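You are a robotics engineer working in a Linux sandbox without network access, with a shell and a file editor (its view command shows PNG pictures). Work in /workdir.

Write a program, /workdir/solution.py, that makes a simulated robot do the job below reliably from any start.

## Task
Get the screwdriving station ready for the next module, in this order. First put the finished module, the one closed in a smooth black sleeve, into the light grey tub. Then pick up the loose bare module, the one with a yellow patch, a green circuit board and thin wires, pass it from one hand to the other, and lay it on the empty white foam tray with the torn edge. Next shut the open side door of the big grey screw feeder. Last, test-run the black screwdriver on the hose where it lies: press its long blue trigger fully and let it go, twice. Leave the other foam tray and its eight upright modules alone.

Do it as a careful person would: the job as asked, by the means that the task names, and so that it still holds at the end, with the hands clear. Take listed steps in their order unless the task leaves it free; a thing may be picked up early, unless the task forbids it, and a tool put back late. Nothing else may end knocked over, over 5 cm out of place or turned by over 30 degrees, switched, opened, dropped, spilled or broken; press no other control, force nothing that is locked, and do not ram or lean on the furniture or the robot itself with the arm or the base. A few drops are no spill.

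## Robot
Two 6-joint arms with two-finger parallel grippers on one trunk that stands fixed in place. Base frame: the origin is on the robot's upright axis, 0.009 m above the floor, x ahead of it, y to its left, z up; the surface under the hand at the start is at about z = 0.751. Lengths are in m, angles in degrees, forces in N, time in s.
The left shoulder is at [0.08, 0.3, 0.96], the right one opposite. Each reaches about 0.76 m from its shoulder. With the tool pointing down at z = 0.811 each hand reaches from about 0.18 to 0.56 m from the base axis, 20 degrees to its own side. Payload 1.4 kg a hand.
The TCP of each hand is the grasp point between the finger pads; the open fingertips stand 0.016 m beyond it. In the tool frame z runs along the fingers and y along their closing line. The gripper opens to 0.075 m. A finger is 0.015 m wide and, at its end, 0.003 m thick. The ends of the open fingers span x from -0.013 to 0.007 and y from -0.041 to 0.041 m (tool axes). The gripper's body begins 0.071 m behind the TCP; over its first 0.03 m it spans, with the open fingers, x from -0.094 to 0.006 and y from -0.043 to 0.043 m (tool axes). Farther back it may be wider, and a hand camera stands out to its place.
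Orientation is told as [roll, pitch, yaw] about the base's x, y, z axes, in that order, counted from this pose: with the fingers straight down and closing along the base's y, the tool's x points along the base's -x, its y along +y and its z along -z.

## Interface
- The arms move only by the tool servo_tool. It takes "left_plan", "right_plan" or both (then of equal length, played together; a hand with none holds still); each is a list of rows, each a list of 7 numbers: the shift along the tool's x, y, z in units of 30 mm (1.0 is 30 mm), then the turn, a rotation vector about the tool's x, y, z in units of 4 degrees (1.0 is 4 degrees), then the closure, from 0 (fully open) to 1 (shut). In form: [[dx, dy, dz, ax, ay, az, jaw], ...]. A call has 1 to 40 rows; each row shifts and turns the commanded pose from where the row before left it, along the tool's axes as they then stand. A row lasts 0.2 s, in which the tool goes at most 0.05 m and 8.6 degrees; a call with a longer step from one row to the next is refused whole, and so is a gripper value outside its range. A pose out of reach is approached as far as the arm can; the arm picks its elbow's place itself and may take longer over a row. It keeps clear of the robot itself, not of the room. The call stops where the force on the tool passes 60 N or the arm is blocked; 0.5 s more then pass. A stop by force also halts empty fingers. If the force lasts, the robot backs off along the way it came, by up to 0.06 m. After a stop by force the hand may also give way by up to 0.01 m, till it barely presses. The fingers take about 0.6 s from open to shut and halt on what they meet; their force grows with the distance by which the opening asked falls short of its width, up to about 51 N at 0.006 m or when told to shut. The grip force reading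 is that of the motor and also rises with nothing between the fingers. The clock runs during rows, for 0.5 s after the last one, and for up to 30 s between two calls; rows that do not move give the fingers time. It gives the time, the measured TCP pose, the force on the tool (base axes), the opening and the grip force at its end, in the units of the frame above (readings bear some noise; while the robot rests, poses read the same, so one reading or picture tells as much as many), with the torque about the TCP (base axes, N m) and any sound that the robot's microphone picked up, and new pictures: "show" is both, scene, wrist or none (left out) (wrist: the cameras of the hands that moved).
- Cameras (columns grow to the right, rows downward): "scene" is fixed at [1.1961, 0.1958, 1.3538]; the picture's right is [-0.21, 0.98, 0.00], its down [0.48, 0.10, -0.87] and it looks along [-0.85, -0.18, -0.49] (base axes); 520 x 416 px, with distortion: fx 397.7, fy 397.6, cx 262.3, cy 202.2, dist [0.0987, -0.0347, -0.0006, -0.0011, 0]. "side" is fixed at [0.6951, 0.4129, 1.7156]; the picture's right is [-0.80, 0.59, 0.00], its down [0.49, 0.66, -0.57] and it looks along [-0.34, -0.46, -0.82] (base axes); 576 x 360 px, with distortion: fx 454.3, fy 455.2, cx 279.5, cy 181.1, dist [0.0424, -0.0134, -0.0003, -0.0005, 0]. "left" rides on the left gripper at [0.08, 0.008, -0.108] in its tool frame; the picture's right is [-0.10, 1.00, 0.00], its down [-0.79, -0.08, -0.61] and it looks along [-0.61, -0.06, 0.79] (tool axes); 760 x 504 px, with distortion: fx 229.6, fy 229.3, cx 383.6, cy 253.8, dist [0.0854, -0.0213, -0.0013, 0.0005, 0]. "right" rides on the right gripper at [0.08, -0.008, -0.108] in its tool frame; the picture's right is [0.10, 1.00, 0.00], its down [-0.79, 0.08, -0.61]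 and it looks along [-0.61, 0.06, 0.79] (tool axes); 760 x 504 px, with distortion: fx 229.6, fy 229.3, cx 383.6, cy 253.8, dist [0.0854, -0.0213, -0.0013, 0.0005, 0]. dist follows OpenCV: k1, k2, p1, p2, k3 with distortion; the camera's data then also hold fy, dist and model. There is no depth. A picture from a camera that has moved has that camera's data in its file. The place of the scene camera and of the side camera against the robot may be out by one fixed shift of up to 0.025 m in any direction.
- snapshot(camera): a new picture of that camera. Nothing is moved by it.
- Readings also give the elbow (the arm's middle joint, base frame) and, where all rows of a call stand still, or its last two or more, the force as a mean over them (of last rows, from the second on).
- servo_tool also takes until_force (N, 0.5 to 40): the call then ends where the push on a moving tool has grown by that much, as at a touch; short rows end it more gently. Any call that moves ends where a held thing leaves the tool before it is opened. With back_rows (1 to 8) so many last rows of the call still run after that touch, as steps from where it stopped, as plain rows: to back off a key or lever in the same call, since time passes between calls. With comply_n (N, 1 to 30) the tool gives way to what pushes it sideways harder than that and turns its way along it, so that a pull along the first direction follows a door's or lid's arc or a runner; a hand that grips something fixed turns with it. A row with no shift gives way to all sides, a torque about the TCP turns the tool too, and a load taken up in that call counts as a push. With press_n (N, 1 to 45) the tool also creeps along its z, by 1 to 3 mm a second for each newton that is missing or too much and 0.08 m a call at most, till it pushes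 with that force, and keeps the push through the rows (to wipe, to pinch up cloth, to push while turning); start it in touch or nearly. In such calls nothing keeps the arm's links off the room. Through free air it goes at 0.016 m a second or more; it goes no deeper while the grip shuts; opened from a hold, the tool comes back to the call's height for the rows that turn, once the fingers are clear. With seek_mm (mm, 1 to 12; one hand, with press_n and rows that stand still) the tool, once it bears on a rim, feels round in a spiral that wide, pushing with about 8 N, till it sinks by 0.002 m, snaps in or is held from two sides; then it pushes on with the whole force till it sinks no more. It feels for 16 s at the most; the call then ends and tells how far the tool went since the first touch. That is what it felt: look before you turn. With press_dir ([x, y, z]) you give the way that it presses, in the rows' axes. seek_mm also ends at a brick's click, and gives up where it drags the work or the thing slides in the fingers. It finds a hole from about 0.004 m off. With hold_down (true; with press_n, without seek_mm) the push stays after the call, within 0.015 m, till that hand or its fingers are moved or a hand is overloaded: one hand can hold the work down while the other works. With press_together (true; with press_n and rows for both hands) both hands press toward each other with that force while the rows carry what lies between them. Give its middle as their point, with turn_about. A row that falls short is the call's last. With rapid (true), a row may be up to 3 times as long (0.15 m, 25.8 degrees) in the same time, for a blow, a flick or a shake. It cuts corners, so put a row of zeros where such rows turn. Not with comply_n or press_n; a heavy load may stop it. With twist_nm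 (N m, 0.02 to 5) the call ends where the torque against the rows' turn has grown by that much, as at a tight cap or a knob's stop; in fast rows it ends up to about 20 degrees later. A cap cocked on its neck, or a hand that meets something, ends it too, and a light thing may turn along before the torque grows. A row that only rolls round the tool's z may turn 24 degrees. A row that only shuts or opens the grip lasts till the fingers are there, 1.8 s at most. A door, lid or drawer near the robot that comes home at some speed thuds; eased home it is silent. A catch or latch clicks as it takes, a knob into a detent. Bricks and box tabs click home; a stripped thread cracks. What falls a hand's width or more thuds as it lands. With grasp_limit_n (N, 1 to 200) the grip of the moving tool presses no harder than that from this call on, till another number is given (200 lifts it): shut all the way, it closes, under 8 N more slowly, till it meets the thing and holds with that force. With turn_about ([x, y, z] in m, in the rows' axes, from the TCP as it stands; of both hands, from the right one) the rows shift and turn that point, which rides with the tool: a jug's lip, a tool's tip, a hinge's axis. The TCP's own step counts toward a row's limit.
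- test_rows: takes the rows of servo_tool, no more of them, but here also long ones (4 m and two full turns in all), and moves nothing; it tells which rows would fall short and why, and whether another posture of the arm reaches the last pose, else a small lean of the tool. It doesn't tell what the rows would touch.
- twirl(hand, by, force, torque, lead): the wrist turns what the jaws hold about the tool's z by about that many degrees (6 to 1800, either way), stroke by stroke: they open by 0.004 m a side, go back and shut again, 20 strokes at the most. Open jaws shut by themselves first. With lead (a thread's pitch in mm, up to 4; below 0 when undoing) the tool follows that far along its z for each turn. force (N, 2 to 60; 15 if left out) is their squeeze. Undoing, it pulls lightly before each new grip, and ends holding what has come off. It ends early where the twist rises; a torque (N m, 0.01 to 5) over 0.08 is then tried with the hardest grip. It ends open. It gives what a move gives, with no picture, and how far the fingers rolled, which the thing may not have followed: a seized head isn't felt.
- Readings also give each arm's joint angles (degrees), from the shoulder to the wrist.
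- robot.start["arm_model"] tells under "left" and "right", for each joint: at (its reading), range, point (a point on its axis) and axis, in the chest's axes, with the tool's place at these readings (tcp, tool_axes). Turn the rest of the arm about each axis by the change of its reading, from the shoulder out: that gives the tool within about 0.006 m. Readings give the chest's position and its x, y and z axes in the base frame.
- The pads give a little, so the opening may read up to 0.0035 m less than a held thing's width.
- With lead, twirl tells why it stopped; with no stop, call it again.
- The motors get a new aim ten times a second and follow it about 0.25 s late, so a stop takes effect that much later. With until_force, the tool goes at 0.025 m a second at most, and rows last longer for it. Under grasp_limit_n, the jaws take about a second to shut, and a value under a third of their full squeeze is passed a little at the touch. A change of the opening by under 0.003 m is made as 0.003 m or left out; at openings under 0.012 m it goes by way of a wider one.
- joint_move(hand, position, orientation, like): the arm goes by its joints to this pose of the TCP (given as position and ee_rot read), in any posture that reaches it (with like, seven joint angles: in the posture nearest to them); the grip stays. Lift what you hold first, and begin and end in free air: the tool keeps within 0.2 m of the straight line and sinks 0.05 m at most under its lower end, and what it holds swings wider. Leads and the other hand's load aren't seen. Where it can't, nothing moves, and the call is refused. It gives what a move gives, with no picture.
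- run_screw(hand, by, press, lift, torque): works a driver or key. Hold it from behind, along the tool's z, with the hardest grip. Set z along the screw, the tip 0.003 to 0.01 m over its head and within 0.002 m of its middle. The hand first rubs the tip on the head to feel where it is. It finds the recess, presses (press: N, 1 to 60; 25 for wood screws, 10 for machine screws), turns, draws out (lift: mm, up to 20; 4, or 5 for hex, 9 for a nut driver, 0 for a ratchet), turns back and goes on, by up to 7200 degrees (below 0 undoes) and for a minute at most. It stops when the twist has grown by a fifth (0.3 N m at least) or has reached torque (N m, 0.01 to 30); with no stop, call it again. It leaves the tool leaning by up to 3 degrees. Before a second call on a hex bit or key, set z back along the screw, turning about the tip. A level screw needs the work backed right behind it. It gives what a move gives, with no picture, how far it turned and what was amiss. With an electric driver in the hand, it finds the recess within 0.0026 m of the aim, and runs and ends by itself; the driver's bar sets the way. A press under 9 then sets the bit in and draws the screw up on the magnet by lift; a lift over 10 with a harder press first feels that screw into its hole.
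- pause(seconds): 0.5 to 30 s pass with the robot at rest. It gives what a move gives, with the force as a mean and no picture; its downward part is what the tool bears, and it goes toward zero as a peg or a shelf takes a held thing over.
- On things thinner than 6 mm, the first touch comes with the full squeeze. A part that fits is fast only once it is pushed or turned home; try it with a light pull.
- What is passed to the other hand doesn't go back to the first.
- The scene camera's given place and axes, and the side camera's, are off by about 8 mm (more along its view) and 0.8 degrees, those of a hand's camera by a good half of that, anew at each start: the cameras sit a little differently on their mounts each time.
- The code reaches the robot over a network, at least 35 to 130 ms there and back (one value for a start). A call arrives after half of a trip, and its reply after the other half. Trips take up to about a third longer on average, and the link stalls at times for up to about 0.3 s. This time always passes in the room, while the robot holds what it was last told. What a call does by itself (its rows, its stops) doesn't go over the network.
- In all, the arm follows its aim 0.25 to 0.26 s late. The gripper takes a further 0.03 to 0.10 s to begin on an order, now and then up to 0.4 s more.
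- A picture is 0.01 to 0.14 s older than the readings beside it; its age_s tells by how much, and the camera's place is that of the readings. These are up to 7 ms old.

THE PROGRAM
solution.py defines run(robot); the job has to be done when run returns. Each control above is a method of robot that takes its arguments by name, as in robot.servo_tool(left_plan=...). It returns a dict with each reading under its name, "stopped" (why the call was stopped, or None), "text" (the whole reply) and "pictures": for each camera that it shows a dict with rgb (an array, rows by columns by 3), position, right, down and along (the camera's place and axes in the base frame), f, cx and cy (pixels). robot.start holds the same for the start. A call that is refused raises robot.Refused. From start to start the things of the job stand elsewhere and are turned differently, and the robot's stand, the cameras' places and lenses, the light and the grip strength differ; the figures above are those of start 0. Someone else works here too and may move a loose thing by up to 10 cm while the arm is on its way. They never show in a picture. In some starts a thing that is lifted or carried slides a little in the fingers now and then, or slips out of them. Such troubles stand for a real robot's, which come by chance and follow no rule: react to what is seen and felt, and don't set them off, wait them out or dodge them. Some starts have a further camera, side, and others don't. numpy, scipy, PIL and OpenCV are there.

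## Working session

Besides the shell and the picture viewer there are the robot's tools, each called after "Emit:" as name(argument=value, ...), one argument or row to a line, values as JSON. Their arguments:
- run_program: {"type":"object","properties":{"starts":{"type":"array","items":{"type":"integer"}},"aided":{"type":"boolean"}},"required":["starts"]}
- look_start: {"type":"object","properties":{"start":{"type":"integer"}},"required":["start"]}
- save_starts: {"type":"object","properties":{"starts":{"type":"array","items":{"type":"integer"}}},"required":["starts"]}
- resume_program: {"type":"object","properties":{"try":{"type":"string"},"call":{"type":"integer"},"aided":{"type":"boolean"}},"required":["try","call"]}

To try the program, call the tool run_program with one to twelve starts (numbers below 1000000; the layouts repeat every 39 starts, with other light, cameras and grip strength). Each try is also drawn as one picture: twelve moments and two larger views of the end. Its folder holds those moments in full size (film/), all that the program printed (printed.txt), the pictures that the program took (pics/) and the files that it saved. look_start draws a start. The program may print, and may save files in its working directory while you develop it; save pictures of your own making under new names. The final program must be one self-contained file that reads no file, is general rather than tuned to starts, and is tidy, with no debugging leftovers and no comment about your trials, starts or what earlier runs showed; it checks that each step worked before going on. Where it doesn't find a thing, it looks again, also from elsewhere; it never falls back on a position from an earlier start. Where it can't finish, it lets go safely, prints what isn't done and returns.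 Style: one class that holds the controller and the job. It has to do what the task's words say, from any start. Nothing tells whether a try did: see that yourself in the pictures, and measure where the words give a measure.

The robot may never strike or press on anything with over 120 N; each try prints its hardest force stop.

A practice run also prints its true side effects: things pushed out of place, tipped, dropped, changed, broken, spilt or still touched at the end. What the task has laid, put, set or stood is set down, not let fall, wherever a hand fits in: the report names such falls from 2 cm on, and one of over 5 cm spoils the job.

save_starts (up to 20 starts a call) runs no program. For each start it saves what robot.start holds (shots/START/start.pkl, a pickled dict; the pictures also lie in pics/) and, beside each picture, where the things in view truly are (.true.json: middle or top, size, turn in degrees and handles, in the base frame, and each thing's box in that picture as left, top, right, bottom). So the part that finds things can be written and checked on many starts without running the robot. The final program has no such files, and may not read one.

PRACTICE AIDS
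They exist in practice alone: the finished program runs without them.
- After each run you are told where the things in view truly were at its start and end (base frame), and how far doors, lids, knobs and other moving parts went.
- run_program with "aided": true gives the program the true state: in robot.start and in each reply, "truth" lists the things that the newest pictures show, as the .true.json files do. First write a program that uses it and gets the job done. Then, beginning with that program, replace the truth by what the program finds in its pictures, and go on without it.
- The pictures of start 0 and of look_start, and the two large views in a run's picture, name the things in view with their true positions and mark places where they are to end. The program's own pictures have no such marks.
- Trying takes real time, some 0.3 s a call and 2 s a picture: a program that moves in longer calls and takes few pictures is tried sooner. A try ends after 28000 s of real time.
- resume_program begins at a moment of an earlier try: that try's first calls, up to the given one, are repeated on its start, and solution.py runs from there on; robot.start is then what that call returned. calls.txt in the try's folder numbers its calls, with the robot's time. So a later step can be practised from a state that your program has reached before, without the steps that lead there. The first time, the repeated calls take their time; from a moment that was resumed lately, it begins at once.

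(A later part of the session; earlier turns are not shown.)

```bash
cd /workdir/dev && cat p2_arm.py p3_cal.py
```

```text
class Station:
    """The controller of both arms and the job."""

    def __init__(self, robot):
        self.robot = robot
        self.reading = robot.start
        self.random = np.random.default_rng(0)
        self.arms = {hand: self.read_arm_model(hand) for hand in SIDE}
        self.bench = 0.76
        self.views = []
        self.matches = {}
        self.things = {}
        self.moved_at = dict.fromkeys(SHAPES, 0)
        self.clutter = {}
        self.solids = {"trunk": [(frame((0.03, 0, 0.84)), np.array([0.125, 0.42, 0.04])),
                                 (frame((0, 0, 1.2)), np.array([0.04, 0.04, 0.5]))]}
        self.clicks = 0
        self.setbacks = 0
        self.receiver = None
        self.door_pressed = False
        self.test_runs = 0

    def trace(self, *words): pass

    # ---------------------------------------------------------------- kinematics

    def read_arm_model(self, hand):
        """One arm's link lengths and joint ranges, with room for its calibration and state."""
        model = self.robot.start["arm_model"][hand]
        base, shoulder, _, elbow, wrist, swivel, _ = np.array(model["point"])
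        angles, axis = np.radians(model["at"]), np.array(model["axis"][5])
        centre = swivel - axis * ((swivel - wrist) @ axis)
        forearm = wrist - elbow
        low, high = np.radians(np.delete(model["range"], 2, 0)).T
        crook = angles[1] + angles[3] - np.arctan2(norm(forearm[:2]), forearm[2])
        low[2] = crook
        margin = np.radians([2, 2, 12, 2, 12, 2])
        picture = self.robot.start["pictures"][hand]
        axes = np.array([picture[key] for key in ("right", "down", "along")]).T
        camera = frame(picture["position"], Rotation.from_matrix(axes).as_matrix())
        return SimpleNamespace(
            base=self.robot.start["chest position"] + np.r_[base[:2], shoulder[2]],
            links=(norm((shoulder - base)[:2]), norm(elbow - shoulder), norm(forearm),
                   norm(centre - wrist)),
            crook=crook, grip=np.array(model["tool_axes"]) @ (model["tcp"] - centre),
            low=low + margin, high=high - margin, mount=inverse(self.read_pose(hand)) @ camera,
            errors=np.zeros(24), stand=np.eye(4), rest_error=np.eye(4), fingertips=None,
            slack=np.zeros(6), sent=self.read_pose(hand), in_step=False, opening=FULL_OPENING,
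            load=None, parked=False)

    def read_pose(self, hand):
        axes = Rotation.from_euler("xyz", self.reading[f"{hand}_ee_rot"], degrees=True)
        return frame(self.reading[f"{hand}_position"], axes.as_matrix() @ FINGERS_DOWN)

    def read_joints(self, hand):
        angles = np.delete(self.reading[f"{hand}_joint angles"], 2)
        return np.radians(angles) + self.arms[hand].slack

    def links(self, hand, joints):
        """Poses of upper arm, forearm, wrist and tool at these joint angles."""
        arm, side = self.arms[hand], SIDE[hand]
        q = np.moveaxis(joints, -1, 0)
        root = frame(arm.base, turn(2, -side * q[0]))
        upper = root @ frame((arm.links[0], 0, 0), turn(1, q[1]))
        fore = upper @ frame(UP * arm.links[1], turn(1, q[2] - arm.crook))
        wrist = fore @ frame(UP * arm.links[2], turn(1, q[3] + arm.crook))
        swivel = turn(0, side * (np.pi / 2 - q[4])) @ turn(2, -side * q[5])
        return upper, fore, wrist, wrist @ frame(UP * arm.links[3], swivel) @ frame(arm.grip)

    def joint_error(self, hand, joints, errors=None):
        """True minus read joint angles: fixed offsets and the sag under the arm's weight."""
        errors = self.arms[hand].errors if errors is None else errors
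        q = np.moveaxis(joints, -1, 0)
        pitch = q[1] + q[2] + q[3]
        wrist = np.sin(pitch) * np.sin(q[4])
        elbow = 0.7 * np.sin(q[1] + q[2] - self.arms[hand].crook) + 0.3 * wrist
        shoulder = 0.55 * np.sin(q[1]) + 0.45 * elbow
        loads = [0 * pitch, shoulder, elbow, wrist, -np.cos(pitch) * np.cos(q[4]), 0 * pitch]
        return errors[:6] + errors[6:12] * np.stack(loads, -1)

    def joints(self, hand):
        """The true joint angles now."""
        joints = self.read_joints(hand)
        return joints + self.joint_error(hand, joints)

    def tool(self, hand, joints=None):
        """The true pose of the tool, now or at the given true joint angles."""
        joints = self.joints(hand) if joints is None else joints
        return self.arms[hand].stand @ self.links(hand, joints)[3] @ self.arms[hand].rest_error

    def solve(self, hand, poses):
        """True joint angles for true tool poses, and which of the poses are in reach."""
        arm, side = self.arms[hand], SIDE[hand]
        offset, upper, fore, last = arm.links
        wrist = inverse(arm.stand) @ poses @ inverse(arm.rest_error) @ frame(-arm.grip)
        place = wrist[..., :3, 3] - arm.base
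        axes = turn(2, -bearing(place)) @ wrist[..., :3, :3]
        pitch = np.arctan2(axes[..., 0, 2], axes[..., 2, 2]) % (2 * np.pi)
        swivel = -np.arcsin(np.clip(axes[..., 1, 2], -1, 1))
        roll = np.arctan2(axes[..., 1, 0], axes[..., 1, 1])
        out = norm(place[..., :2]) - offset - last * np.sin(pitch)
        up = place[..., 2] - last * np.cos(pitch)
        cosine = (out ** 2 + up ** 2 - upper ** 2 - fore ** 2) / (2 * upper * fore)
        bend = np.arccos(np.clip(cosine, -1, 1))
        lift = np.arctan2(out, up) - np.arctan2(fore * np.sin(bend), upper + fore * np.cos(bend))
        joints = np.stack([-side * bearing(place), lift, bend + arm.crook,
                           pitch - lift - bend - arm.crook, np.pi / 2 - side * swivel,
                           -side * roll], -1)
        read = joints - self.joint_error(hand, joints)
        inside = (np.minimum(joints, read) > arm.low) & (np.maximum(joints, read) < arm.high)
        return joints, inside.all(-1)

    # ---------------------------------------------------------------- clearance

    def balls(self, hand, joints, opening, load=None):
        """The arm as balls: centres, radii and parts (0 fingertip, 1 hand, 2 wrist, 3 arm)."""
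        tip = [(2, 1.5, 11.5, 4.5), (-3, 1.5, 11, 4.5), (1, 4, 1, 6), (-12, 4, 0, 6),
               (-1, 7, -12, 8), (-22, 7, -13, 8)]
        root = [(-4, 12, -29, 12), (-34, 12, -29, 12)]
        root += [(x, 14, -53, 16) for x in (-7, -32, -57, -81)]
        body = [(x, y, -73, 17) for x in (-8, -44, -82) for y in (-30, 0, 30)]
        body += [(-44, 0, z, 32) for z in (-110, -145, -180)]
        body += [(-85, 0, -95, 16), (15, 0, -113, 8), (45, 0, -113, 8),
                 (85, 8 * SIDE[hand], -114, 16)]
        fingers = [(x, side * (y + 500 * opening), z, r) for x, y, z, r in tip + root
                   for side in (-1, 1)]
        held = [(*point, 1) for point in 1000 * moved(load.carried, corners(load.name))
                ] if load else []
        groups = [[(0, 0, z, 48) for z in (0, 66, 132, 198, 264)],
                  [(-45 + z / 7, 0, z, 42) for z in (20, 70, 120, 170, 215)],
                  [(0, 0, 0, 43), (-52, 0, 74, 38), (-80, 0, 74, 39), (-72, 0, 40, 37)],
                  held + fingers + body]
        groups = [np.array(group) / 1000 for group in groups]
        centres = np.concatenate([moved(self.arms[hand].stand @ link, group[:, :3])
                                  for link, group in zip(self.links(hand, joints), groups)], -2)
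        counts = [10, 4, len(held) + 2 * len(tip), 2 * len(root) + len(body)]
        return centres, np.vstack(groups)[:, 3], np.repeat([3, 2, 0, 1], counts)

    def gaps(self, points):
        """The points' distances from each solid and from the clutter."""
        gaps = {}
        for name, boxes in self.solids.items():
            outside = [abs((points - pose[:3, 3]) @ pose[:3, :3]) - half for pose, half in boxes]
            gaps[name] = np.min([norm(np.maximum(by, 0)) + np.minimum(by.max(-1), 0)
                                 for by in outside], 0)
        for name, (distances, height) in self.clutter.items():
            cells = np.rint((points[..., :2] - GRID[0, 0]) / PITCH).astype(int)
            cells = np.clip(cells, 0, np.array(distances.shape[::-1]) - 1)
            over = np.maximum(points[..., 2] - self.bench - height, 0)
            gaps[name] = np.hypot(distances[cells[..., 1], cells[..., 0]], over)
        return gaps

    def room(self, spots, ignored=None):
        """How far spots of the bench are from each thing on it."""
        gaps = self.gaps(np.c_[spots, np.full(len(spots), self.bench + 0.008)])
        return np.maximum([gap for name, gap in gaps.items() if name != ignored], 0)

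    def clearance(self, hand, joints, opening=None, touch=(), parked=False):
        """The least gap between the arm and all else, for each row of joint angles.

        The fingertips and their load may meet what touch names. The other arm is taken as it
        stands, or as parked.
        """
        opening, other = self.width(hand) if opening is None else opening, OTHER[hand]
        centres, radii, parts = self.balls(hand, np.atleast_2d(joints), opening,
                                           self.arms[hand].load)
        gaps = {**self.gaps(centres), "bench": centres[..., 2] - self.bench}
        for name in ("trunk", *self.clutter):
            gaps[name][:, parts == 3] = 1
        gaps["self"] = norm(centres[:, :, None] - centres[:, None, :8]).min(-1) - 0.045
        gaps["self"][:, (parts > 1) | (radii > 0.03)] = 1
        posture = self.solve(other, self.parking(other))[0] if parked else self.joints(other)
        theirs, their_radii, _ = self.balls(other, posture, self.width(other), self.arms[other].load)
        square = (centres ** 2).sum(-1)[..., None] + (theirs ** 2).sum(-1) - 2 * centres @ theirs.T
        gaps["hand"] = (np.sqrt(np.maximum(square, 0)) - their_radii).min(-1)
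        for name in set(touch) & set(gaps):
            gaps[name][:, parts == 0] = 1
        return (np.min(list(gaps.values()), 0) - radii).min(-1)

    def cheapest(self, costs, stops, opening=None, touch=(), least=0.002, parked=None):
        """The cost and the number of the best choice; the cost is infinite if none will do.

        Each stop gives a hand and its tool's pose for every choice. It must be in reach and
        clear, and costs more the nearer it comes to a joint's limit or to an obstacle. After
        setbacks chance has a say, so that the same thing isn't tried again and again.
        """
        postures, costs = [], costs + 0.25 * self.setbacks * self.random.random(len(costs))
        if parked is None:
            parked = not self.arms[OTHER[stops[0][0]]].load
        for hand, poses in stops:
            arm, (joints, reached) = self.arms[hand], self.solve(hand, poses)
            spare = np.minimum(joints - arm.low, arm.high - joints).min(-1)
            costs = np.where(reached, costs + np.exp(-spare / 0.2) / len(stops), np.inf)
            postures.append((hand, joints))
        order, best = np.argsort(costs), (np.inf, 0)
        for batch in np.split(order, range(40, len(order), 40))[:50]:
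            if costs[batch[0]] + 0.3 >= best[0]:
                break
            gap = np.min([self.clearance(hand, joints[batch], opening, touch, parked)
                          for hand, joints in postures], 0) - least
            total = np.where(gap > 0, costs[batch] + np.exp(-gap / 0.008), np.inf)
            best = min(best, (total.min(), batch[total.argmin()]))
        return best

    # ---------------------------------------------------------------- motion

    def width(self, hand):
        return max(self.reading[f"{hand}_width"], 0.0)

    def send(self, hand, poses, **options):
        """Commands poses in the motors' terms, one a row. Tells whether all rows ran."""
        arm, rows = self.arms[hand], []
        for pose in poses:
            step = to_vector(inverse(arm.sent) @ pose)
            count = int(max(norm(step[:3]) / 0.048, norm(step[3:]) / 0.145)) + 1
            stops = arm.sent @ from_vector(np.linspace(0, 1, count + 1)[:, None] * step)
            for step in to_vector(inverse(stops[:-1]) @ stops[1:]):
                rows.append(np.r_[step[:3] / 0.03, np.degrees(step[3:]) / 4,
                                  1 - arm.opening / FULL_OPENING].tolist())
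            arm.sent = pose
        for first in range(0, len(rows), 40):
            before, plan = self.read_joints(hand), {f"{hand}_plan": rows[first:first + 40]}
            self.reading = self.robot.servo_tool(**plan, **options)
            self.clicks += sum("heard" in line and "click" in line
                               for line in self.reading["text"].splitlines())
            arm.slack = np.clip(arm.slack + before - self.read_joints(hand), -BACKLASH, BACKLASH)
            if self.reading["stopped"] or "out of reach" in self.reading["text"]:
                arm.sent, arm.in_step = self.read_pose(hand), False
                return False
        return True

    def get_in_step(self, hand):
        """Rows are relative to the commanded pose, so after a stop that is set anew."""
        arm, pose = self.arms[hand], self.read_pose(hand)
        if arm.in_step:
            return
        try:
            self.reading = self.robot.joint_move(
                hand=hand, position=list(self.reading[f"{hand}_position"]),
                orientation=list(self.reading[f"{hand}_ee_rot"]),
                like=list(self.reading[f"{hand}_joint angles"]))
        except self.robot.Refused:
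            return
        arm.sent, arm.in_step = pose, True

    def pace(self, hand, corners, speed):
        """Rows along a path of joint angles that start and end gently."""
        path = np.vstack([np.linspace(a, b, 12)[1:] for a, b in zip(corners, corners[1:])])
        path = np.vstack([corners[0], path])
        poses = self.tool(hand, path)
        steps = to_vector(inverse(poses[:-1]) @ poses[1:])
        swing = min(0.12, 0.9 * speed)
        cost = np.max([norm(steps[:, :3]) / (0.2 * speed), norm(steps[:, 3:]) / swing,
                       abs(np.diff(path, axis=0)).max(1) / 0.16], 0)
        clock = np.r_[0, np.cumsum(cost + 1e-6)]
        count = int(np.ceil(clock[-1] + 2))
        shares = np.minimum(np.minimum(np.arange(count) + 1, count - np.arange(count)), 3)
        times = np.cumsum(shares) / shares.sum() * clock[-1]
        return np.stack([np.interp(times, clock, column) for column in path.T], -1)

    def follow(self, hand, corners, speed=0.2, **options):
        """Goes from here along a path of true joint angles, leading them by their friction."""
        arm = self.arms[hand]
        rows = self.pace(hand, [self.joints(hand), *corners], speed)
        motion = np.diff(np.vstack([self.joints(hand), rows]), axis=0)
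        heading = motion / (abs(motion).max(1, keepdims=True) + 1e-9)
        aims = rows + JOINT_FRICTION * np.tanh(8 * heading) - self.joint_error(hand, rows)
        poses = self.links(hand, np.clip(aims, arm.low - 0.02, arm.high + 0.02))[3]
        return self.send(hand, poses, **options)
< truncated lines 272-330 >
...    return None

    def go(self, hand, goal):
        """Takes the tool to a pose by a clear path. Tells whether it got there."""
        joints, reached = self.solve(hand, goal)
        if self.clearance(hand, self.joints(hand))[0] > 0.015:
            self.get_in_step(hand)
        path = self.route(hand, joints) if reached else None
        return path is not None and self.follow(hand, path, 0.1 if self.arms[hand].load else 0.2)

    def parking(self, hand, outward=0.85):
        """The tool's pose above the bench near its own shoulder, swung outward by an angle."""
        place = np.r_[self.arms[hand].base[:2], self.bench + 0.22]
        return frame(place, turn(2, outward * SIDE[hand])) @ frame((0.235, 0, 0), FINGERS_DOWN)

    def park(self, hand):
        """Takes an empty hand out of the way."""
        arm = self.arms[hand]
        if not arm.parked and not arm.load:
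            arm.parked = self.go(hand, self.parking(hand))

    def go_alone(self, hand, goal):
        """Like go, but first takes the other hand out of the way if that is empty."""
        self.park(OTHER[hand])
        self.arms[hand].parked = False
        return self.go(hand, goal)

    def travel(self, hand, goal):
        require(self.go_alone(hand, goal), f"the {hand} hand didn't get where it was going")

    def slide(self, hand, goal, speed=0.06, **options):
        """Takes the tool straight to a pose that was checked beforehand."""
        path = self.line(hand, self.tool(hand), goal)
        if path is None:
            path = [self.solve(hand, goal)[0]]
        return self.follow(hand, path, speed, **options)

    def hold_still(self, hand, rows, **options):
        self.send(hand, [self.arms[hand].sent] * rows, **options)

    def set_fingers(self, hand, opening, force=20):
        self.arms[hand].opening = float(np.clip(opening, 0, FULL_OPENING))
        self.hold_still(hand, 3, grasp_limit_n=force)

    # ---------------------------------------------------------------- pictures and calibration

    def take_view(self, hand):
        """A picture of the hand's camera, with masks of what isn't robot and of the bare mat."""
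        picture = self.robot.snapshot(camera=hand)["pictures"][hand]
        view = SimpleNamespace(
            hand=hand, rgb=np.asarray(picture["rgb"])[..., :3], joints=self.read_joints(hand),
            width=self.width(hand), focal=np.array([picture["f"], picture.get("fy", picture["f"])]),
            centre=np.array([picture["cx"], picture["cy"]]),
            dist=np.array(picture.get("dist", np.zeros(5)), float), evidence=None)
        view.pose = self.camera_poses(hand, view.joints, self.arms[hand].errors)
        height, width = view.rgb.shape[:2]
        coarse = np.dstack(np.meshgrid(np.arange(1.5, width, 4), np.arange(1.5, height, 4)))
        directions = rays(view, coarse) @ view.pose[:3, :3].T
        free = np.ones(len(directions), bool)
        for which in SIDE:
            centres, radii, _ = self.balls(which, self.joints(which), self.width(which))
            offsets, radii = centres - view.pose[:3, 3], radii + 0.006
            ahead = norm(offsets) > radii + 0.01
            limit = np.sqrt(norm(offsets[ahead]) ** 2 - radii[ahead] ** 2)
            free &= (directions @ offsets[ahead].T < limit).all(1)
        free = free.reshape(coarse.shape[:2]).astype(np.uint8)
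        view.free = cv2.resize(cv2.morphologyEx(free, cv2.MORPH_OPEN, np.ones((3, 3))),
                               (width, height), interpolation=cv2.INTER_NEAREST)
        red, green, blue = cv2.split(cv2.GaussianBlur(view.rgb.astype(np.float32), (0, 0), 1.5))
        view.mat = view.free & (green > 1.17 * red) & (green > 0.97 * blue) & (green > 22)
        self.views.append(view)
        return view

    def stand(self, hand, errors):
        """How the arm's base truly stands against its given place."""
        base = self.arms[hand].base
        return frame(base) @ from_vector(errors[18:]) @ frame(-base)

    def camera_poses(self, hand, joints, errors):
        tool = self.links(hand, joints + self.joint_error(hand, joints, errors))[3]
        return self.stand(hand, errors) @ tool @ self.arms[hand].mount @ from_vector(errors[12:18])

    def from_above(self, view, image, height=0.0):
        """A view's picture, or one derived from it, laid on the grid at a height over the bench."""
        level = np.full(GRID.shape[:2], self.bench + height)
        return sample(image, project(view, np.dstack([GRID, level])))

    def map_texture(self, view):
        """Lays the mat's mottling, as one view shows it, on the grid."""
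        shade = cv2.GaussianBlur(view.rgb @ np.float32([0, 1, 0.3]), (0, 0), 0.8)
        inner = cv2.erode(view.mat, np.ones((7, 7))).astype(np.float32)
        shade, inner = cv2.split(self.from_above(view, np.dstack([np.log(shade + 5), inner])))
        steep = norm(GRID - view.pose[:2, 3]) < 2.6 * (view.pose[2, 3] - self.bench)
        view.covered = (inner > 0.99) & steep
        mask = view.covered.astype(np.float32)
        grain = masked_blur(shade, mask, 1) - masked_blur(shade, mask, 4)
        view.texture = mask * grain / np.sqrt(masked_blur(grain ** 2, mask, 4) + 0.008 ** 2)
        view.mapped_from = inverse(view.pose) @ frame(UP * self.bench)

    @staticmethod
    def match_textures(first, second, reach):
        """Rays of two views that meet on the same spot of the mat, or None."""
        half = 14
        rim = half + reach
        shared = cv2.blur((first.covered & second.covered).astype(np.float32), (2 * half,) * 2)
        stride = int(np.clip(np.sqrt((shared > 0.75).sum() / 90), 7, 20))
        pairs = []
        for v, u in np.argwhere(shared[rim:-rim:stride, rim:-rim:stride] > 0.75) * stride + rim:
            patch = first.texture[v - half:v + half + 1, u - half:u + half + 1]
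            window = second.texture[v - rim:v + rim + 1, u - rim:u + rim + 1]
            best, place = peak(cv2.matchTemplate(window, patch, cv2.TM_CCORR_NORMED))
            if best > 0.38 and place is not None:
                pairs.append([(u, v), (u, v) + place - reach])
        if len(pairs) < 9:
            return None
        pairs = np.array(pairs)
        _, agreed = cv2.findHomography(pairs[:, 0], pairs[:, 1], cv2.RANSAC, 1.0)
        if agreed is None or agreed.sum() < max(9, 0.3 * len(pairs)):
            return None
        spots = np.pad(GRID[0, 0] + PITCH * pairs[agreed[:, 0] > 0], ((0, 0), (0, 0), (0, 1)))
        return moved(first.mapped_from, spots[:, 0]), moved(second.mapped_from, spots[:, 1])

    def link_view(self, index, reach, count):
        """Matches a view with those of each hand that overlap it most."""
        view = self.views[index]
        overlap = [(view.covered[::4, ::4] & other.covered[::4, ::4]).sum() for other in self.views]
        for hand in SIDE:
            others = [k for k in np.argsort(overlap)[::-1]
                      if k != index and self.views[k].hand == hand]
            for other in others[:count]:
                if (other, index) not in self.matches:
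                    match = self.match_textures(view, self.views[other], reach)
                    if match:
                        self.matches[index, other] = match

    def find_fingertips(self, hand):
        """Where the open fingertips lie in the hand's pictures: the edges that all share."""
        views = [view for view in self.views if view.hand == hand]
        edges = []
        for view in views:
            shade = np.log(cv2.GaussianBlur(view.rgb.astype(np.float32), (0, 0), 0.8) + 10)
            slope = cv2.Sobel(shade, -1, 1, 0) ** 2 + cv2.Sobel(shade, -1, 0, 1) ** 2
            edges.append(np.sqrt(slope.sum(2)))
        edges = np.sqrt(np.percentile(edges, 35, axis=0)).astype(np.float32)
        own = SimpleNamespace(**{**vars(views[0]), "pose": self.arms[hand].mount})
        outline = np.vstack([np.linspace(a, b, int(norm(b - a) / 0.0008) + 1)
                             for a, b in zip(FINGER_OUTLINE, FINGER_OUTLINE[1:])])
        shifts = np.stack(combinations(np.arange(-30, 31), np.arange(-30, 31))[::-1], -1)
        tips, pixels = [], []
        for side in (-1, 1):
            mirror, pad = np.array([1, side, 1]), np.array([0, own.width / 2, 0])
            along = sample(edges, shifts[:, None] + project(own, (outline + pad) * mirror))
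            _, place = peak(along.mean(1).reshape(61, 61))
            if place is None:
                return
            tips.append((FINGERTIP + pad) * mirror)
            pixels.append(project(own, tips[-1]) + place - 30)
        self.arms[hand].fingertips = np.array(tips), rays(own, pixels)

    def arm_misfit(self, hand, views, errors):
        """How far an arm's views, readings and fingertips are from what its errors would give."""
        arm, joints = self.arms[hand], np.array([view.joints for view in views])
        model = self.camera_poses(hand, joints, errors)
        poses = np.array([view.pose for view in views])
        twist = Rotation.from_matrix(poses[:, :3, :3] @ np.swapaxes(model[:, :3, :3], 1, 2))
        to_camera = inverse(arm.mount @ from_vector(errors[12:18]))
        drift = (model @ to_camera - self.links(hand, joints)[3])[:, :3, 3].mean(0)
        misfit = [np.c_[poses[:, :3, 3] - model[:, :3, 3], twist.as_rotvec()].ravel(), 0.4 * drift]
        if arm.fingertips:
            tips = moved(to_camera, arm.fingertips[0])
            misfit.append((tips / norm(tips)[:, None] - arm.fingertips[1]).ravel())
        return np.concatenate(misfit)

    def mat_spots(self, view, view_rays):
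        """Where rays meet the mat, and how that changes with the view's pose and the height."""
        ray = view_rays @ view.pose[:3, :3].T
        ray = ray * (self.bench - view.pose[2, 3]) / ray[:, 2:]
        shift = np.zeros((len(ray), 2, 3))
        shift[:, :, :2], shift[:, :, 2] = np.eye(2), -ray[:, :2] / ray[:, 2:]
        slopes = np.concatenate([shift, np.cross(ray[:, None], shift)], 2)
        return view.pose[:2, 3] + ray[:, :2], slopes, -shift[:, :, 2:]

    def adjust(self, slack, rounds):
        """Fits the views' poses, both arms' errors and the bench's height to all matches."""
        count = 6 * len(self.views)
        usual = np.radians([0] * 7 + [0.7, 0.2, 0.7, 0.4] + [0] * 11 + [-1, 0])
        spread = np.r_[np.radians([0.7, 1, 1, 3.5, 3, 3, 0.1, 0.5, 0.5, 0.5, 0.4, 0.1]),
                       np.repeat([0.004, 0.008, 0.012, 0.008], 3)]
        for step in range(rounds):
            terms = [([count + 48], np.ones((1, 1)), np.array([self.bench - 0.76]), 0.02)]
            for (i, j), (first, second) in self.matches.items():
                spot_i, slope_i, lift_i = self.mat_spots(self.views[i], first)
                spot_j, slope_j, lift_j = self.mat_spots(self.views[j], second)
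                miss = spot_i - spot_j
                doubt = 0.0015 * np.hypot(1, norm(miss) / max(slack * 0.6 ** step, 0.001))
                slopes = np.concatenate([slope_i, -slope_j, lift_i - lift_j], 2).reshape(-1, 13)
                columns = np.r_[6 * i:6 * i + 6, 6 * j:6 * j + 6, count + 48]
                terms.append((columns, slopes, miss.ravel(), np.repeat(doubt, 2)))
            for number, (hand, arm) in enumerate(self.arms.items()):
                own = np.arange(24) + count + 24 * number
                terms.append((own, np.eye(24), arm.errors - usual, spread))
                indices = [k for k, view in enumerate(self.views) if view.hand == hand]
                views = [self.views[k] for k in indices]
                misfit = self.arm_misfit(hand, views, arm.errors)
                slopes = [(self.arm_misfit(hand, views, arm.errors + nudge) - misfit) / 1e-5
                          for nudge in 1e-5 * np.eye(24)]
                doubt = np.full(len(misfit), 0.002)
                doubt[:6 * len(views)] = np.tile([0.0007] * 3 + [0.002] * 3, len(views))
                columns = np.r_[(6 * np.array(indices)[:, None] + np.arange(6)).ravel(), own]
                slopes = np.c_[np.eye(len(misfit), 6 * len(views)), np.transpose(slopes)]
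                terms.append((columns, slopes, misfit, doubt * np.hypot(1, misfit / doubt / 4)))
            normal, pull = np.zeros((count + 49,) * 2), np.zeros(count + 49)
            for columns, slopes, misfit, doubt in terms:
                weighted = slopes.T / doubt ** 2
                normal[np.ix_(columns, columns)] += weighted @ slopes
                pull[columns] -= weighted @ misfit
            change = np.linalg.solve(normal, pull)
            for view, nudge in zip(self.views, from_vector(change[:count].reshape(-1, 6))):
                view.pose = frame(view.pose[:3, 3] + nudge[:3, 3], (nudge @ view.pose)[:3, :3])
            for (hand, arm), nudge in zip(self.arms.items(), change[count:-1].reshape(2, 24)):
                arm.errors = arm.errors + nudge
                arm.stand = self.stand(hand, arm.errors)
            self.bench += change[-1]

    def calibrate(self):
        """Looks over the bench from postures close to the trunk and calibrates on what is seen."""
        postures = {  # place of the tool (x, y, z), then heading, tilt and roll in degrees
            "right": [(0.29, -0.30, 0.97, 20, 5, 20), (0.31, -0.17, 1.04, 35, 20, -35),
                      (0.30, -0.10, 0.92, 20, 5, 0), (0.34, -0.04, 1.00, 60, 10, 30),
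                      (0.36, 0.05, 0.93, 35, 10, 40), (0.30, 0.10, 1.00, 75, 20, -35),
                      (0.31, 0.02, 0.91, 45, 0, -10)],
            "left": [(0.29, 0.30, 0.97, 0, 5, 20), (0.28, 0.40, 1.04, 20, 20, -10),
                     (0.36, 0.28, 0.91, -35, 15, 45), (0.34, 0.20, 1.06, -20, 25, 0),
                     (0.30, 0.14, 0.90, -10, 5, -55), (0.36, 0.08, 1.00, -55, 15, 35),
                     (0.30, 0.00, 1.02, -40, 15, -10)]}
        for hand in SIDE:
            self.get_in_step(hand)
            self.slide(hand, self.parking(hand, 0), 0.15)
        for hand, stops in postures.items():
            for stop in stops:
                self.go(hand, frame(stop[:3], aim(*np.radians(stop[3:]))))
                self.take_view(hand)
            self.go(hand, self.parking(hand, 0))
            self.find_fingertips(hand)
        for reach in (26, 12, 4):
            self.matches = {}
            for view in self.views:
                self.map_texture(view)
            for index in range(len(self.views)):
                self.link_view(index, reach, 5)
            self.adjust(reach * PITCH / 2, 8)

    def look(self, hand):
        """Takes a picture, finds its pose on the mat and corrects the arm by it."""
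        arm, view = self.arms[hand], self.take_view(hand)
        self.map_texture(view)
        self.link_view(len(self.views) - 1, 6, 3)
        self.adjust(0.004, 4)
        model = self.camera_poses(hand, view.joints, arm.errors)
        camera = arm.mount @ from_vector(arm.errors[12:18])
        arm.rest_error = camera @ inverse(model) @ view.pose @ inverse(camera)
        return view
```

```bash
cd /workdir/dev && cat p4_see.py
```

```text
    # ---------------------------------------------------------------- finding things

    def colour_cast(self, hand):
        """What grey looks like to a hand's camera."""
        pixels = np.vstack([view.rgb[::8, ::8][view.free[::8, ::8] > view.mat[::8, ::8]]
                            for view in self.views if view.hand == hand]).astype(np.float32)
        pixels = pixels[(pixels.min(1) > 30) & (pixels.max(1) < 245)]
        return np.median(pixels / pixels.mean(1, keepdims=True), 0)

    def evidence(self, view):
        """For each colour, a picture of how much the view speaks for it, from -100 to 100."""
        if view.evidence is None:
            rgb = cv2.GaussianBlur(view.rgb.astype(np.float32), (0, 0), 0.7)
            burnt_out = (rgb.min(2, keepdims=True) / 255) ** 8
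            red, green, blue = cv2.split(rgb / self.colour_cast(view.hand) ** (1 - burnt_out) + 6)
            shade, greenness = np.log(red + green + blue), np.log(green / red)
            mat = ((greenness > 0.1) & (green > 0.95 * blue) & (view.free > 0)).astype(np.float32)
            bright = np.clip((shade - surroundings(shade, mat)) / 0.5, -1, 1)
            coolness, warmth = np.log(blue / green), np.log(np.minimum(red, green) / blue)
            solid = 2 - 4.4 * greenness / np.maximum(surroundings(greenness, mat), 0.1)
            solid = np.clip(np.maximum(solid, 20 * coolness), -1, 1)
            gloom = np.minimum(cv2.morphologyEx(shade, cv2.MORPH_BLACKHAT, np.ones((61, 61))), 1.1)
            black = np.minimum(5 * gloom - 4.5, cv2.erode(solid, np.ones((3, 3))))
            dot = cv2.GaussianBlur(gloom, (0, 0), 2.5) - cv2.GaussianBlur(gloom, (0, 0), 12)
            colours = {
                "solid": solid, "mat": -solid, "light": 0.6 * solid + 0.4 * bright,
                "dark": 0.7 * solid - 0.3 * bright, "dot": 1.5 * dot,
                "black": cv2.dilate(black, np.ones((7, 7))),
                "cream": np.min([(warmth - 0.07) / 0.07, solid, 2 * bright + 0.5], 0),
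                "yellow": np.minimum((warmth - 0.5) / 0.3, solid),
                "blue": np.minimum(np.log(blue / red) / 0.15 - 2, 15 * coolness),
                "navy": np.minimum(np.log(blue / red) / 0.1 - 1.8, 15 * coolness)}
            view.evidence = {colour: (100 * np.clip(value, -1, 1) * view.free).astype(np.int8)
                             for colour, value in colours.items()}
        return view.evidence

    def overhead(self, views, colour, height):
        """The views' joint evidence of a colour at a height over the bench, on the grid."""
        total, weights = 0, 0.02
        for view in views:
            both = np.dstack([self.evidence(view)[colour] / 100, view.free]).astype(np.float32)
            value, seen = cv2.split(self.from_above(view, both, height))
            rise = abs(view.pose[2, 3] - self.bench - height) + 0.05
            steep = rise / np.hypot(rise, norm(GRID - view.pose[:2, 3]))
            total, weights = total + steep * value, weights + steep * seen
        return total / weights

    @staticmethod
    def best_views(views, points, count=6):
        """Those of the views that show the points best."""
        worth = np.array([sample(view.free, project(view, points)[None]).mean() ** 2
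                          / norm(points.mean(0) - view.pose[:3, 3]) for view in views])
        return [views[k] for k in np.argsort(-worth)[:count] if worth[k] > 0.1]

    def agreement(self, parts, views, poses):
        """For each pose and part: the evidence summed over what the views show of it, and that
        area. A nearer view counts for more."""
        found, shown = np.zeros((2, len(poses), len(parts)))
        for number, part in enumerate(parts):
            points = moved(poses, part.points)
            areas = part.areas @ np.swapaxes(poses[:, :3, :3], 1, 2)
            for view in views:
                sight = view.pose[:3, 3] - points
                weight = np.maximum((areas * sight).sum(2), 0) / norm(sight) ** 3
                weight *= norm(view.pose[:3, 3] - points.mean((0, 1)))
                pixels = project(view, points)
                values = sample(self.evidence(view)[part.colour].astype(np.int16), pixels)
                found[:, number] += (weight * values).sum(1) / 100
                shown[:, number] += (weight * sample(view.free, pixels)).sum(1)
        return found, shown + 1e-9

    def likeness(self, part, views, pose):
        """How well the views show a part's colour where a pose puts it, from -1 to 1."""
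        return np.divide(*self.agreement([part], views, pose[None])).item()

    def fit(self, parts, views, seeds, spread, rounds=12):
        """The pose near one of the seeds at which the parts agree best with the views, and how
        well. The spread gives the likely shifts along and turns about the base's axes."""
        origins, steps = np.arange(len(seeds)), np.zeros((len(seeds), 6))
        for size in np.geomspace(1, 0.03, rounds):
            picks = np.arange(max(100, 2 * len(origins))) % len(origins)
            nudges = self.random.normal(0, size, (len(picks), 6)) * np.sign(spread)
            nudges[:len(origins)] = 0
            origins, steps = origins[picks], steps[picks] + nudges
            change, poses = from_vector(steps * spread), seeds[origins]
            poses = frame(poses[:, :3, 3] + change[:, :3, 3], (change @ poses)[:, :3, :3])
            found, shown = self.agreement(parts, views, poses)
            score = found.sum(1) / shown.sum(1).max()
            best = np.argsort(0.003 * (steps ** 2).sum(1) - score)[:12]
            origins, steps = origins[best], steps[best]
        return poses[best[0]], score[best[0]]

    def note(self, name, pose):
        """Remembers where a thing is, and that the arms must keep clear of it."""
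        self.things[name] = pose
        self.solids[name] = [block(*box, pose) for box in SHAPES[name].boxes]

    def resting_poses(self, name, spot, face):
        """Poses, at all yaws, of a thing that lies on a face with its mark over a spot."""
        poses = frame(axes=turn(2, np.arange(0, 2 * np.pi, np.pi / 16)) @ face)
        marks = moved(poses, np.array([SHAPES[name].mark[1]]) / 1000)[:, 0]
        poses[:, :2, 3] = spot - marks[:, :2]
        poses[:, 2, 3] = self.bench - moved(poses, corners(name))[..., 2].min(1)
        return poses

    def footprints(self, names):
        """The cells of the grid that these things cover."""
        covered = np.zeros(GRID.shape[:2], np.uint8)
        for name in names:
            outline = (moved(self.things[name], corners(name))[:, :2] - GRID[0, 0]) / PITCH
            cv2.fillConvexPoly(covered, cv2.convexHull(outline.astype(np.int32)), 1)
        return covered

    def map_clutter(self):
        """Maps all else on the bench: thin things like the hose are low, the others tall."""
        taken = (self.overhead(self.views, "solid", 0.011) > 0.55).astype(np.uint8)
        thick = cv2.morphologyEx(taken, cv2.MORPH_OPEN, np.ones((13, 13)))
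        lumps, known = cv2.connectedComponents(thick)[1], self.footprints(self.things)
        tall = (lumps > 0) & ~np.isin(lumps, lumps[known > 0])
        low = cv2.erode(taken, np.ones((2, 2))) > cv2.dilate(known, np.ones((25, 25)))
        for name, cells, height in (("low clutter", low, 0.016), ("tall clutter", tall, 0.12)):
            distances = PITCH * cv2.distanceTransform(np.uint8(~cells), cv2.DIST_L2, 5)
            self.clutter[name] = distances, height

    def recent_views(self, name):
        """The pictures taken since a thing last moved."""
        return self.views[self.moved_at[name]:]

    def find(self, name, tumbled=False):
        """Searches the mat for a thing. Tells whether it is there."""
        shape, views = SHAPES[name], self.recent_views(name)
        colour, mark, radius = shape.mark
        height = mark[2] / 1000 - corners(name)[:, 2].min()
        level, size = self.overhead(views, colour, height), radius / 1000
        response = (cv2.GaussianBlur(level, (0, 0), 0.5 * size / PITCH)
                    - cv2.GaussianBlur(level, (0, 0), 1.5 * size / PITCH))
        peaks = response == cv2.dilate(response, np.ones((15, 15)))
        if shape.ring:
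            peaks &= self.footprints(set(self.things) - {name}) == 0
            peaks &= norm(GRID - self.things["screwdriver"][:2, 3]) < WORKPLACE_RADIUS
        if self.moved_at[name] and name in self.things:
            response += np.clip(1.2 - 6 * norm(GRID - self.things[name][:2, 3]), -0.3, 0.4)
        order = np.argsort(-response[peaks])[:5]
        faces = [np.eye(3)]
        if tumbled and name in HOLDERS:
            faces += [*turn(0, np.radians([90, 180, 270])), turn(1, -np.pi / 2)]
        best = enough = 0.88
        for (spot, strength), face in product(zip(GRID[peaks][order], response[peaks][order]), faces):
            if 0.4 * strength + 1 < best or strength < 0.45:
                break
            seeds = self.resting_poses(name, spot, face)
            near = self.best_views(views, moved(seeds[0], shape.parts[0].points))
            pose, score = self.fit(shape.parts, near, seeds, (size / 3, size / 3, 0, 0, 0, 0.12))
            merit = 0.4 * strength + score
            if face[2, 2] < 0.5:
                merit -= 0.1
            elif any(self.likeness(part, near, pose) < part.least for part in shape.parts):
                merit -= 0.5
            if shape.ring:
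                ring = mat_around(pose, self.bench, shape.ring[0] / 1000, shape.ring[1])
                merit += self.likeness(ring, near, pose) - 1
            self.trace("cand", name, spot, round(strength, 2), round(score, 2), round(merit, 2))
            if merit > best:
                best = merit
                self.note(name, pose)
        return best > enough

    def find_in_holder(self, name):
        """Searches for a module where it belongs, dark on the light ground."""
        holder, views = self.things[HOLDERS[name]], self.recent_views(name)
        floor, half = FLOORS[HOLDERS[name]]
        black = cv2.GaussianBlur(self.overhead(views, "black", floor + 0.011), (0, 0), 2)
        black[(abs((GRID - holder[:2, 3]) @ holder[:2, :2]) > half).any(2)] = -1
        black[norm(GRID - self.mark(name)[:2]) > 0.06] = -1
        self.trace("in holder", name, black.max())
        if black.max() < 0.1:
            return False
        seeds = self.resting_poses(name, GRID.reshape(-1, 2)[black.argmax()], np.eye(3))
        self.note(name, self.fit(SHAPES[name].parts, views[-4:], raised(seeds, floor),
                                 (0.005, 0.005, 0, 0, 0, 0.12))[0])
        return True

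    def is_in_holder(self, name):
        """Tells whether a module lies well inside the place where it belongs."""
        floor, half = FLOORS[HOLDERS[name]]
        spot = moved(inverse(self.things[HOLDERS[name]]), [self.mark(name)])[0]
        return (abs(spot[:2]) < np.array(half) - 0.002).all() and spot[2] > floor

    def mark(self, name):
        return moved(self.things[name], np.array([SHAPES[name].mark[1]]) / 1000)[0]

    def look_at(self, spot, side=UP, hands=tuple(SIDE)):
        """Looks at a spot from close by, if it can with a free hand: about from that side, and
        from another place than just before."""
        heading, tilt, roll, aside, distance = combinations(
            HEADINGS[::2], np.radians(np.arange(-10, 81, 15)), np.radians(np.arange(-100, 101, 50)),
            [-0.8, 0, 0.8], [0.2, 0.25, 0.31, 0.37, 0.46])
        axes = aim(heading, tilt, roll)
        sight = 0.27 * axes[:, :, 0] + aside[:, None] * axes[:, :, 1] - axes[:, :, 2]
        sight /= norm(sight)[:, None]
        tools = frame(spot + distance[:, None] * sight, axes) @ frame((-0.08, 0, 0.108))
        costs = 4 * distance + 2 * norm(sight - side / norm(side)) ** 2 + 0.2 * abs(aside)
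        for view in self.views[-3:]:
            before = view.pose[:3, 3] - spot
            costs += 1.5 * np.exp(-(norm(sight - before / norm(before)) / 0.3) ** 2)
        costs = {hand: costs + 0.2 * norm(self.solve(hand, tools)[0] - self.joints(hand))
                 + 0.3 * self.arms[hand].parked + 2 * bool(self.arms[hand].load) for hand in hands}
        for _ in range(5):
            cost, best, hand = min((*self.cheapest(costs[hand], [(hand, tools)], least=0.025), hand)
                                   for hand in hands)
            if cost < np.inf and self.go_alone(hand, tools[best]):
                return self.look(hand)
            costs[hand] += 3 * (norm(tools[:, :3, 3] - tools[best, :3, 3]) < 0.12)
        raise RuntimeError("there is no place to look from")

    def look_around(self, hand):
        """Looks out over the bench from a new posture close to the trunk."""
        x, y, z, heading, tilt = self.random.uniform((0.3, 0.05, 0.97, -0.6, 0.6),
                                                     (0.36, 0.3, 1.05, 0.4, 1.1))
        if self.go_alone(hand, frame((x, SIDE[hand] * y, z), aim(SIDE[hand] * heading, tilt))):
            self.look(hand)

    def is_well_seen(self, name):
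        """Tells whether two pictures show a thing from close by and from above."""
        spot, count = self.mark(name), 0
        points = moved(self.things[name], SHAPES[name].parts[0].points)
        for view in self.recent_views(name):
            sight = view.pose[:3, 3] - spot
            shown = sample(view.free, project(view, points)[None])
            count += norm(sight) < min(0.39, 1.7 * sight[2]) and shown.mean() > 0.7
        return count >= 2

    def locate(self, name, closely=True):
        """Finds a thing, with as many new looks from new places as that takes."""
        for looks in range(10):
            if closely and name in self.things and looks < 4 and not self.is_well_seen(name):
                self.look_at(self.mark(name))
                continue
            if name in HOLDERS and self.moved_at[name] and self.find_in_holder(name):
                return
            if self.recent_views(name) and self.find(name, self.moved_at[name] or looks > 3):
                if not closely or looks >= 3 or self.is_well_seen(name):
                    return
            elif name in self.things and looks % 3 == 2:
                self.look_at(self.mark(name))
            else:
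                self.look_around(list(SIDE)[looks % 2])
        self.moved_at[name] = len(self.views)
        raise RuntimeError(f"the {name} is nowhere to be seen")

    def refine(self, name, views=None):
        """Fits a thing's place on its support anew, to the pictures that show it best."""
        parts, pose = SHAPES[name].parts, self.things[name]
        views = views or self.best_views(self.recent_views(name), moved(pose, parts[0].points), 4)
        self.note(name, self.fit(parts, views, pose[None], (0.004, 0.004, 0, 0, 0, 0.06))[0])

    def confirm(self, hand, name):
        """Checks from above a thing that it is still in its place. Gives the small correction
        of that place that this closer look brings."""
        parts, known, views = SHAPES[name].parts, self.things[name], [self.look(hand)]
        pose, score = self.fit(parts, views, known[None], (0.005, 0.005, 0, 0, 0, 0.08))
        shift = norm(pose[:3, 3] - known[:3, 3])
        self.trace("confirm", name, round(score, 2), round(shift * 1000, 1), round(self.likeness(parts[0], views, known), 2))
        if score < 0.35 or shift > (0.015 if name in FLOORS else 0.007):
            self.moved_at[name] = len(self.views)
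            raise RuntimeError(f"the {name} is not where it was")
        self.refine(name)
        return self.things[name] @ inverse(known)

    def see_door(self):
        """Looks at the feeder's side and gives the angle at which its door stands open."""
        feeder = self.things["feeder"]
        spot = moved(feeder, [(0.07, 0.03, 0.2)])[0]
        views = [self.look_at(spot, feeder[:3, :3] @ (slant, 1, 0.2)) for slant in (-0.3, 0.3)]
        front = self.best_views(self.views[:-2], self.mark("feeder")[None], 3)
        self.refine("feeder", views + front)
        angles, along, height = combinations(np.radians(np.arange(-4, 100)),
                                             np.arange(-4, 5) * 0.002, np.arange(-2, 3) * 0.002)
        leaves = self.things["feeder"] @ HINGE @ frame(np.c_[along, 0 * along, height], turn(2, -angles))
        score = np.divide(*self.agreement([KNOB], views, leaves))[:, 0]
        self.trace("door", np.degrees(angles[score.argmax()]), along[score.argmax()], height[score.argmax()], score.max(), score.reshape(-1, 45 * 8).max(1).round(2))
        require(score.max() > 0.25, "the feeder's door is not to be seen")
        self.note("feeder", self.things["feeder"] @ frame((along[score.argmax()], 0, 0)))
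        self.solids["door"] = [block(*box, leaves[score.argmax()]) for box in DOOR_BOXES]
        return angles[score.argmax()]
```

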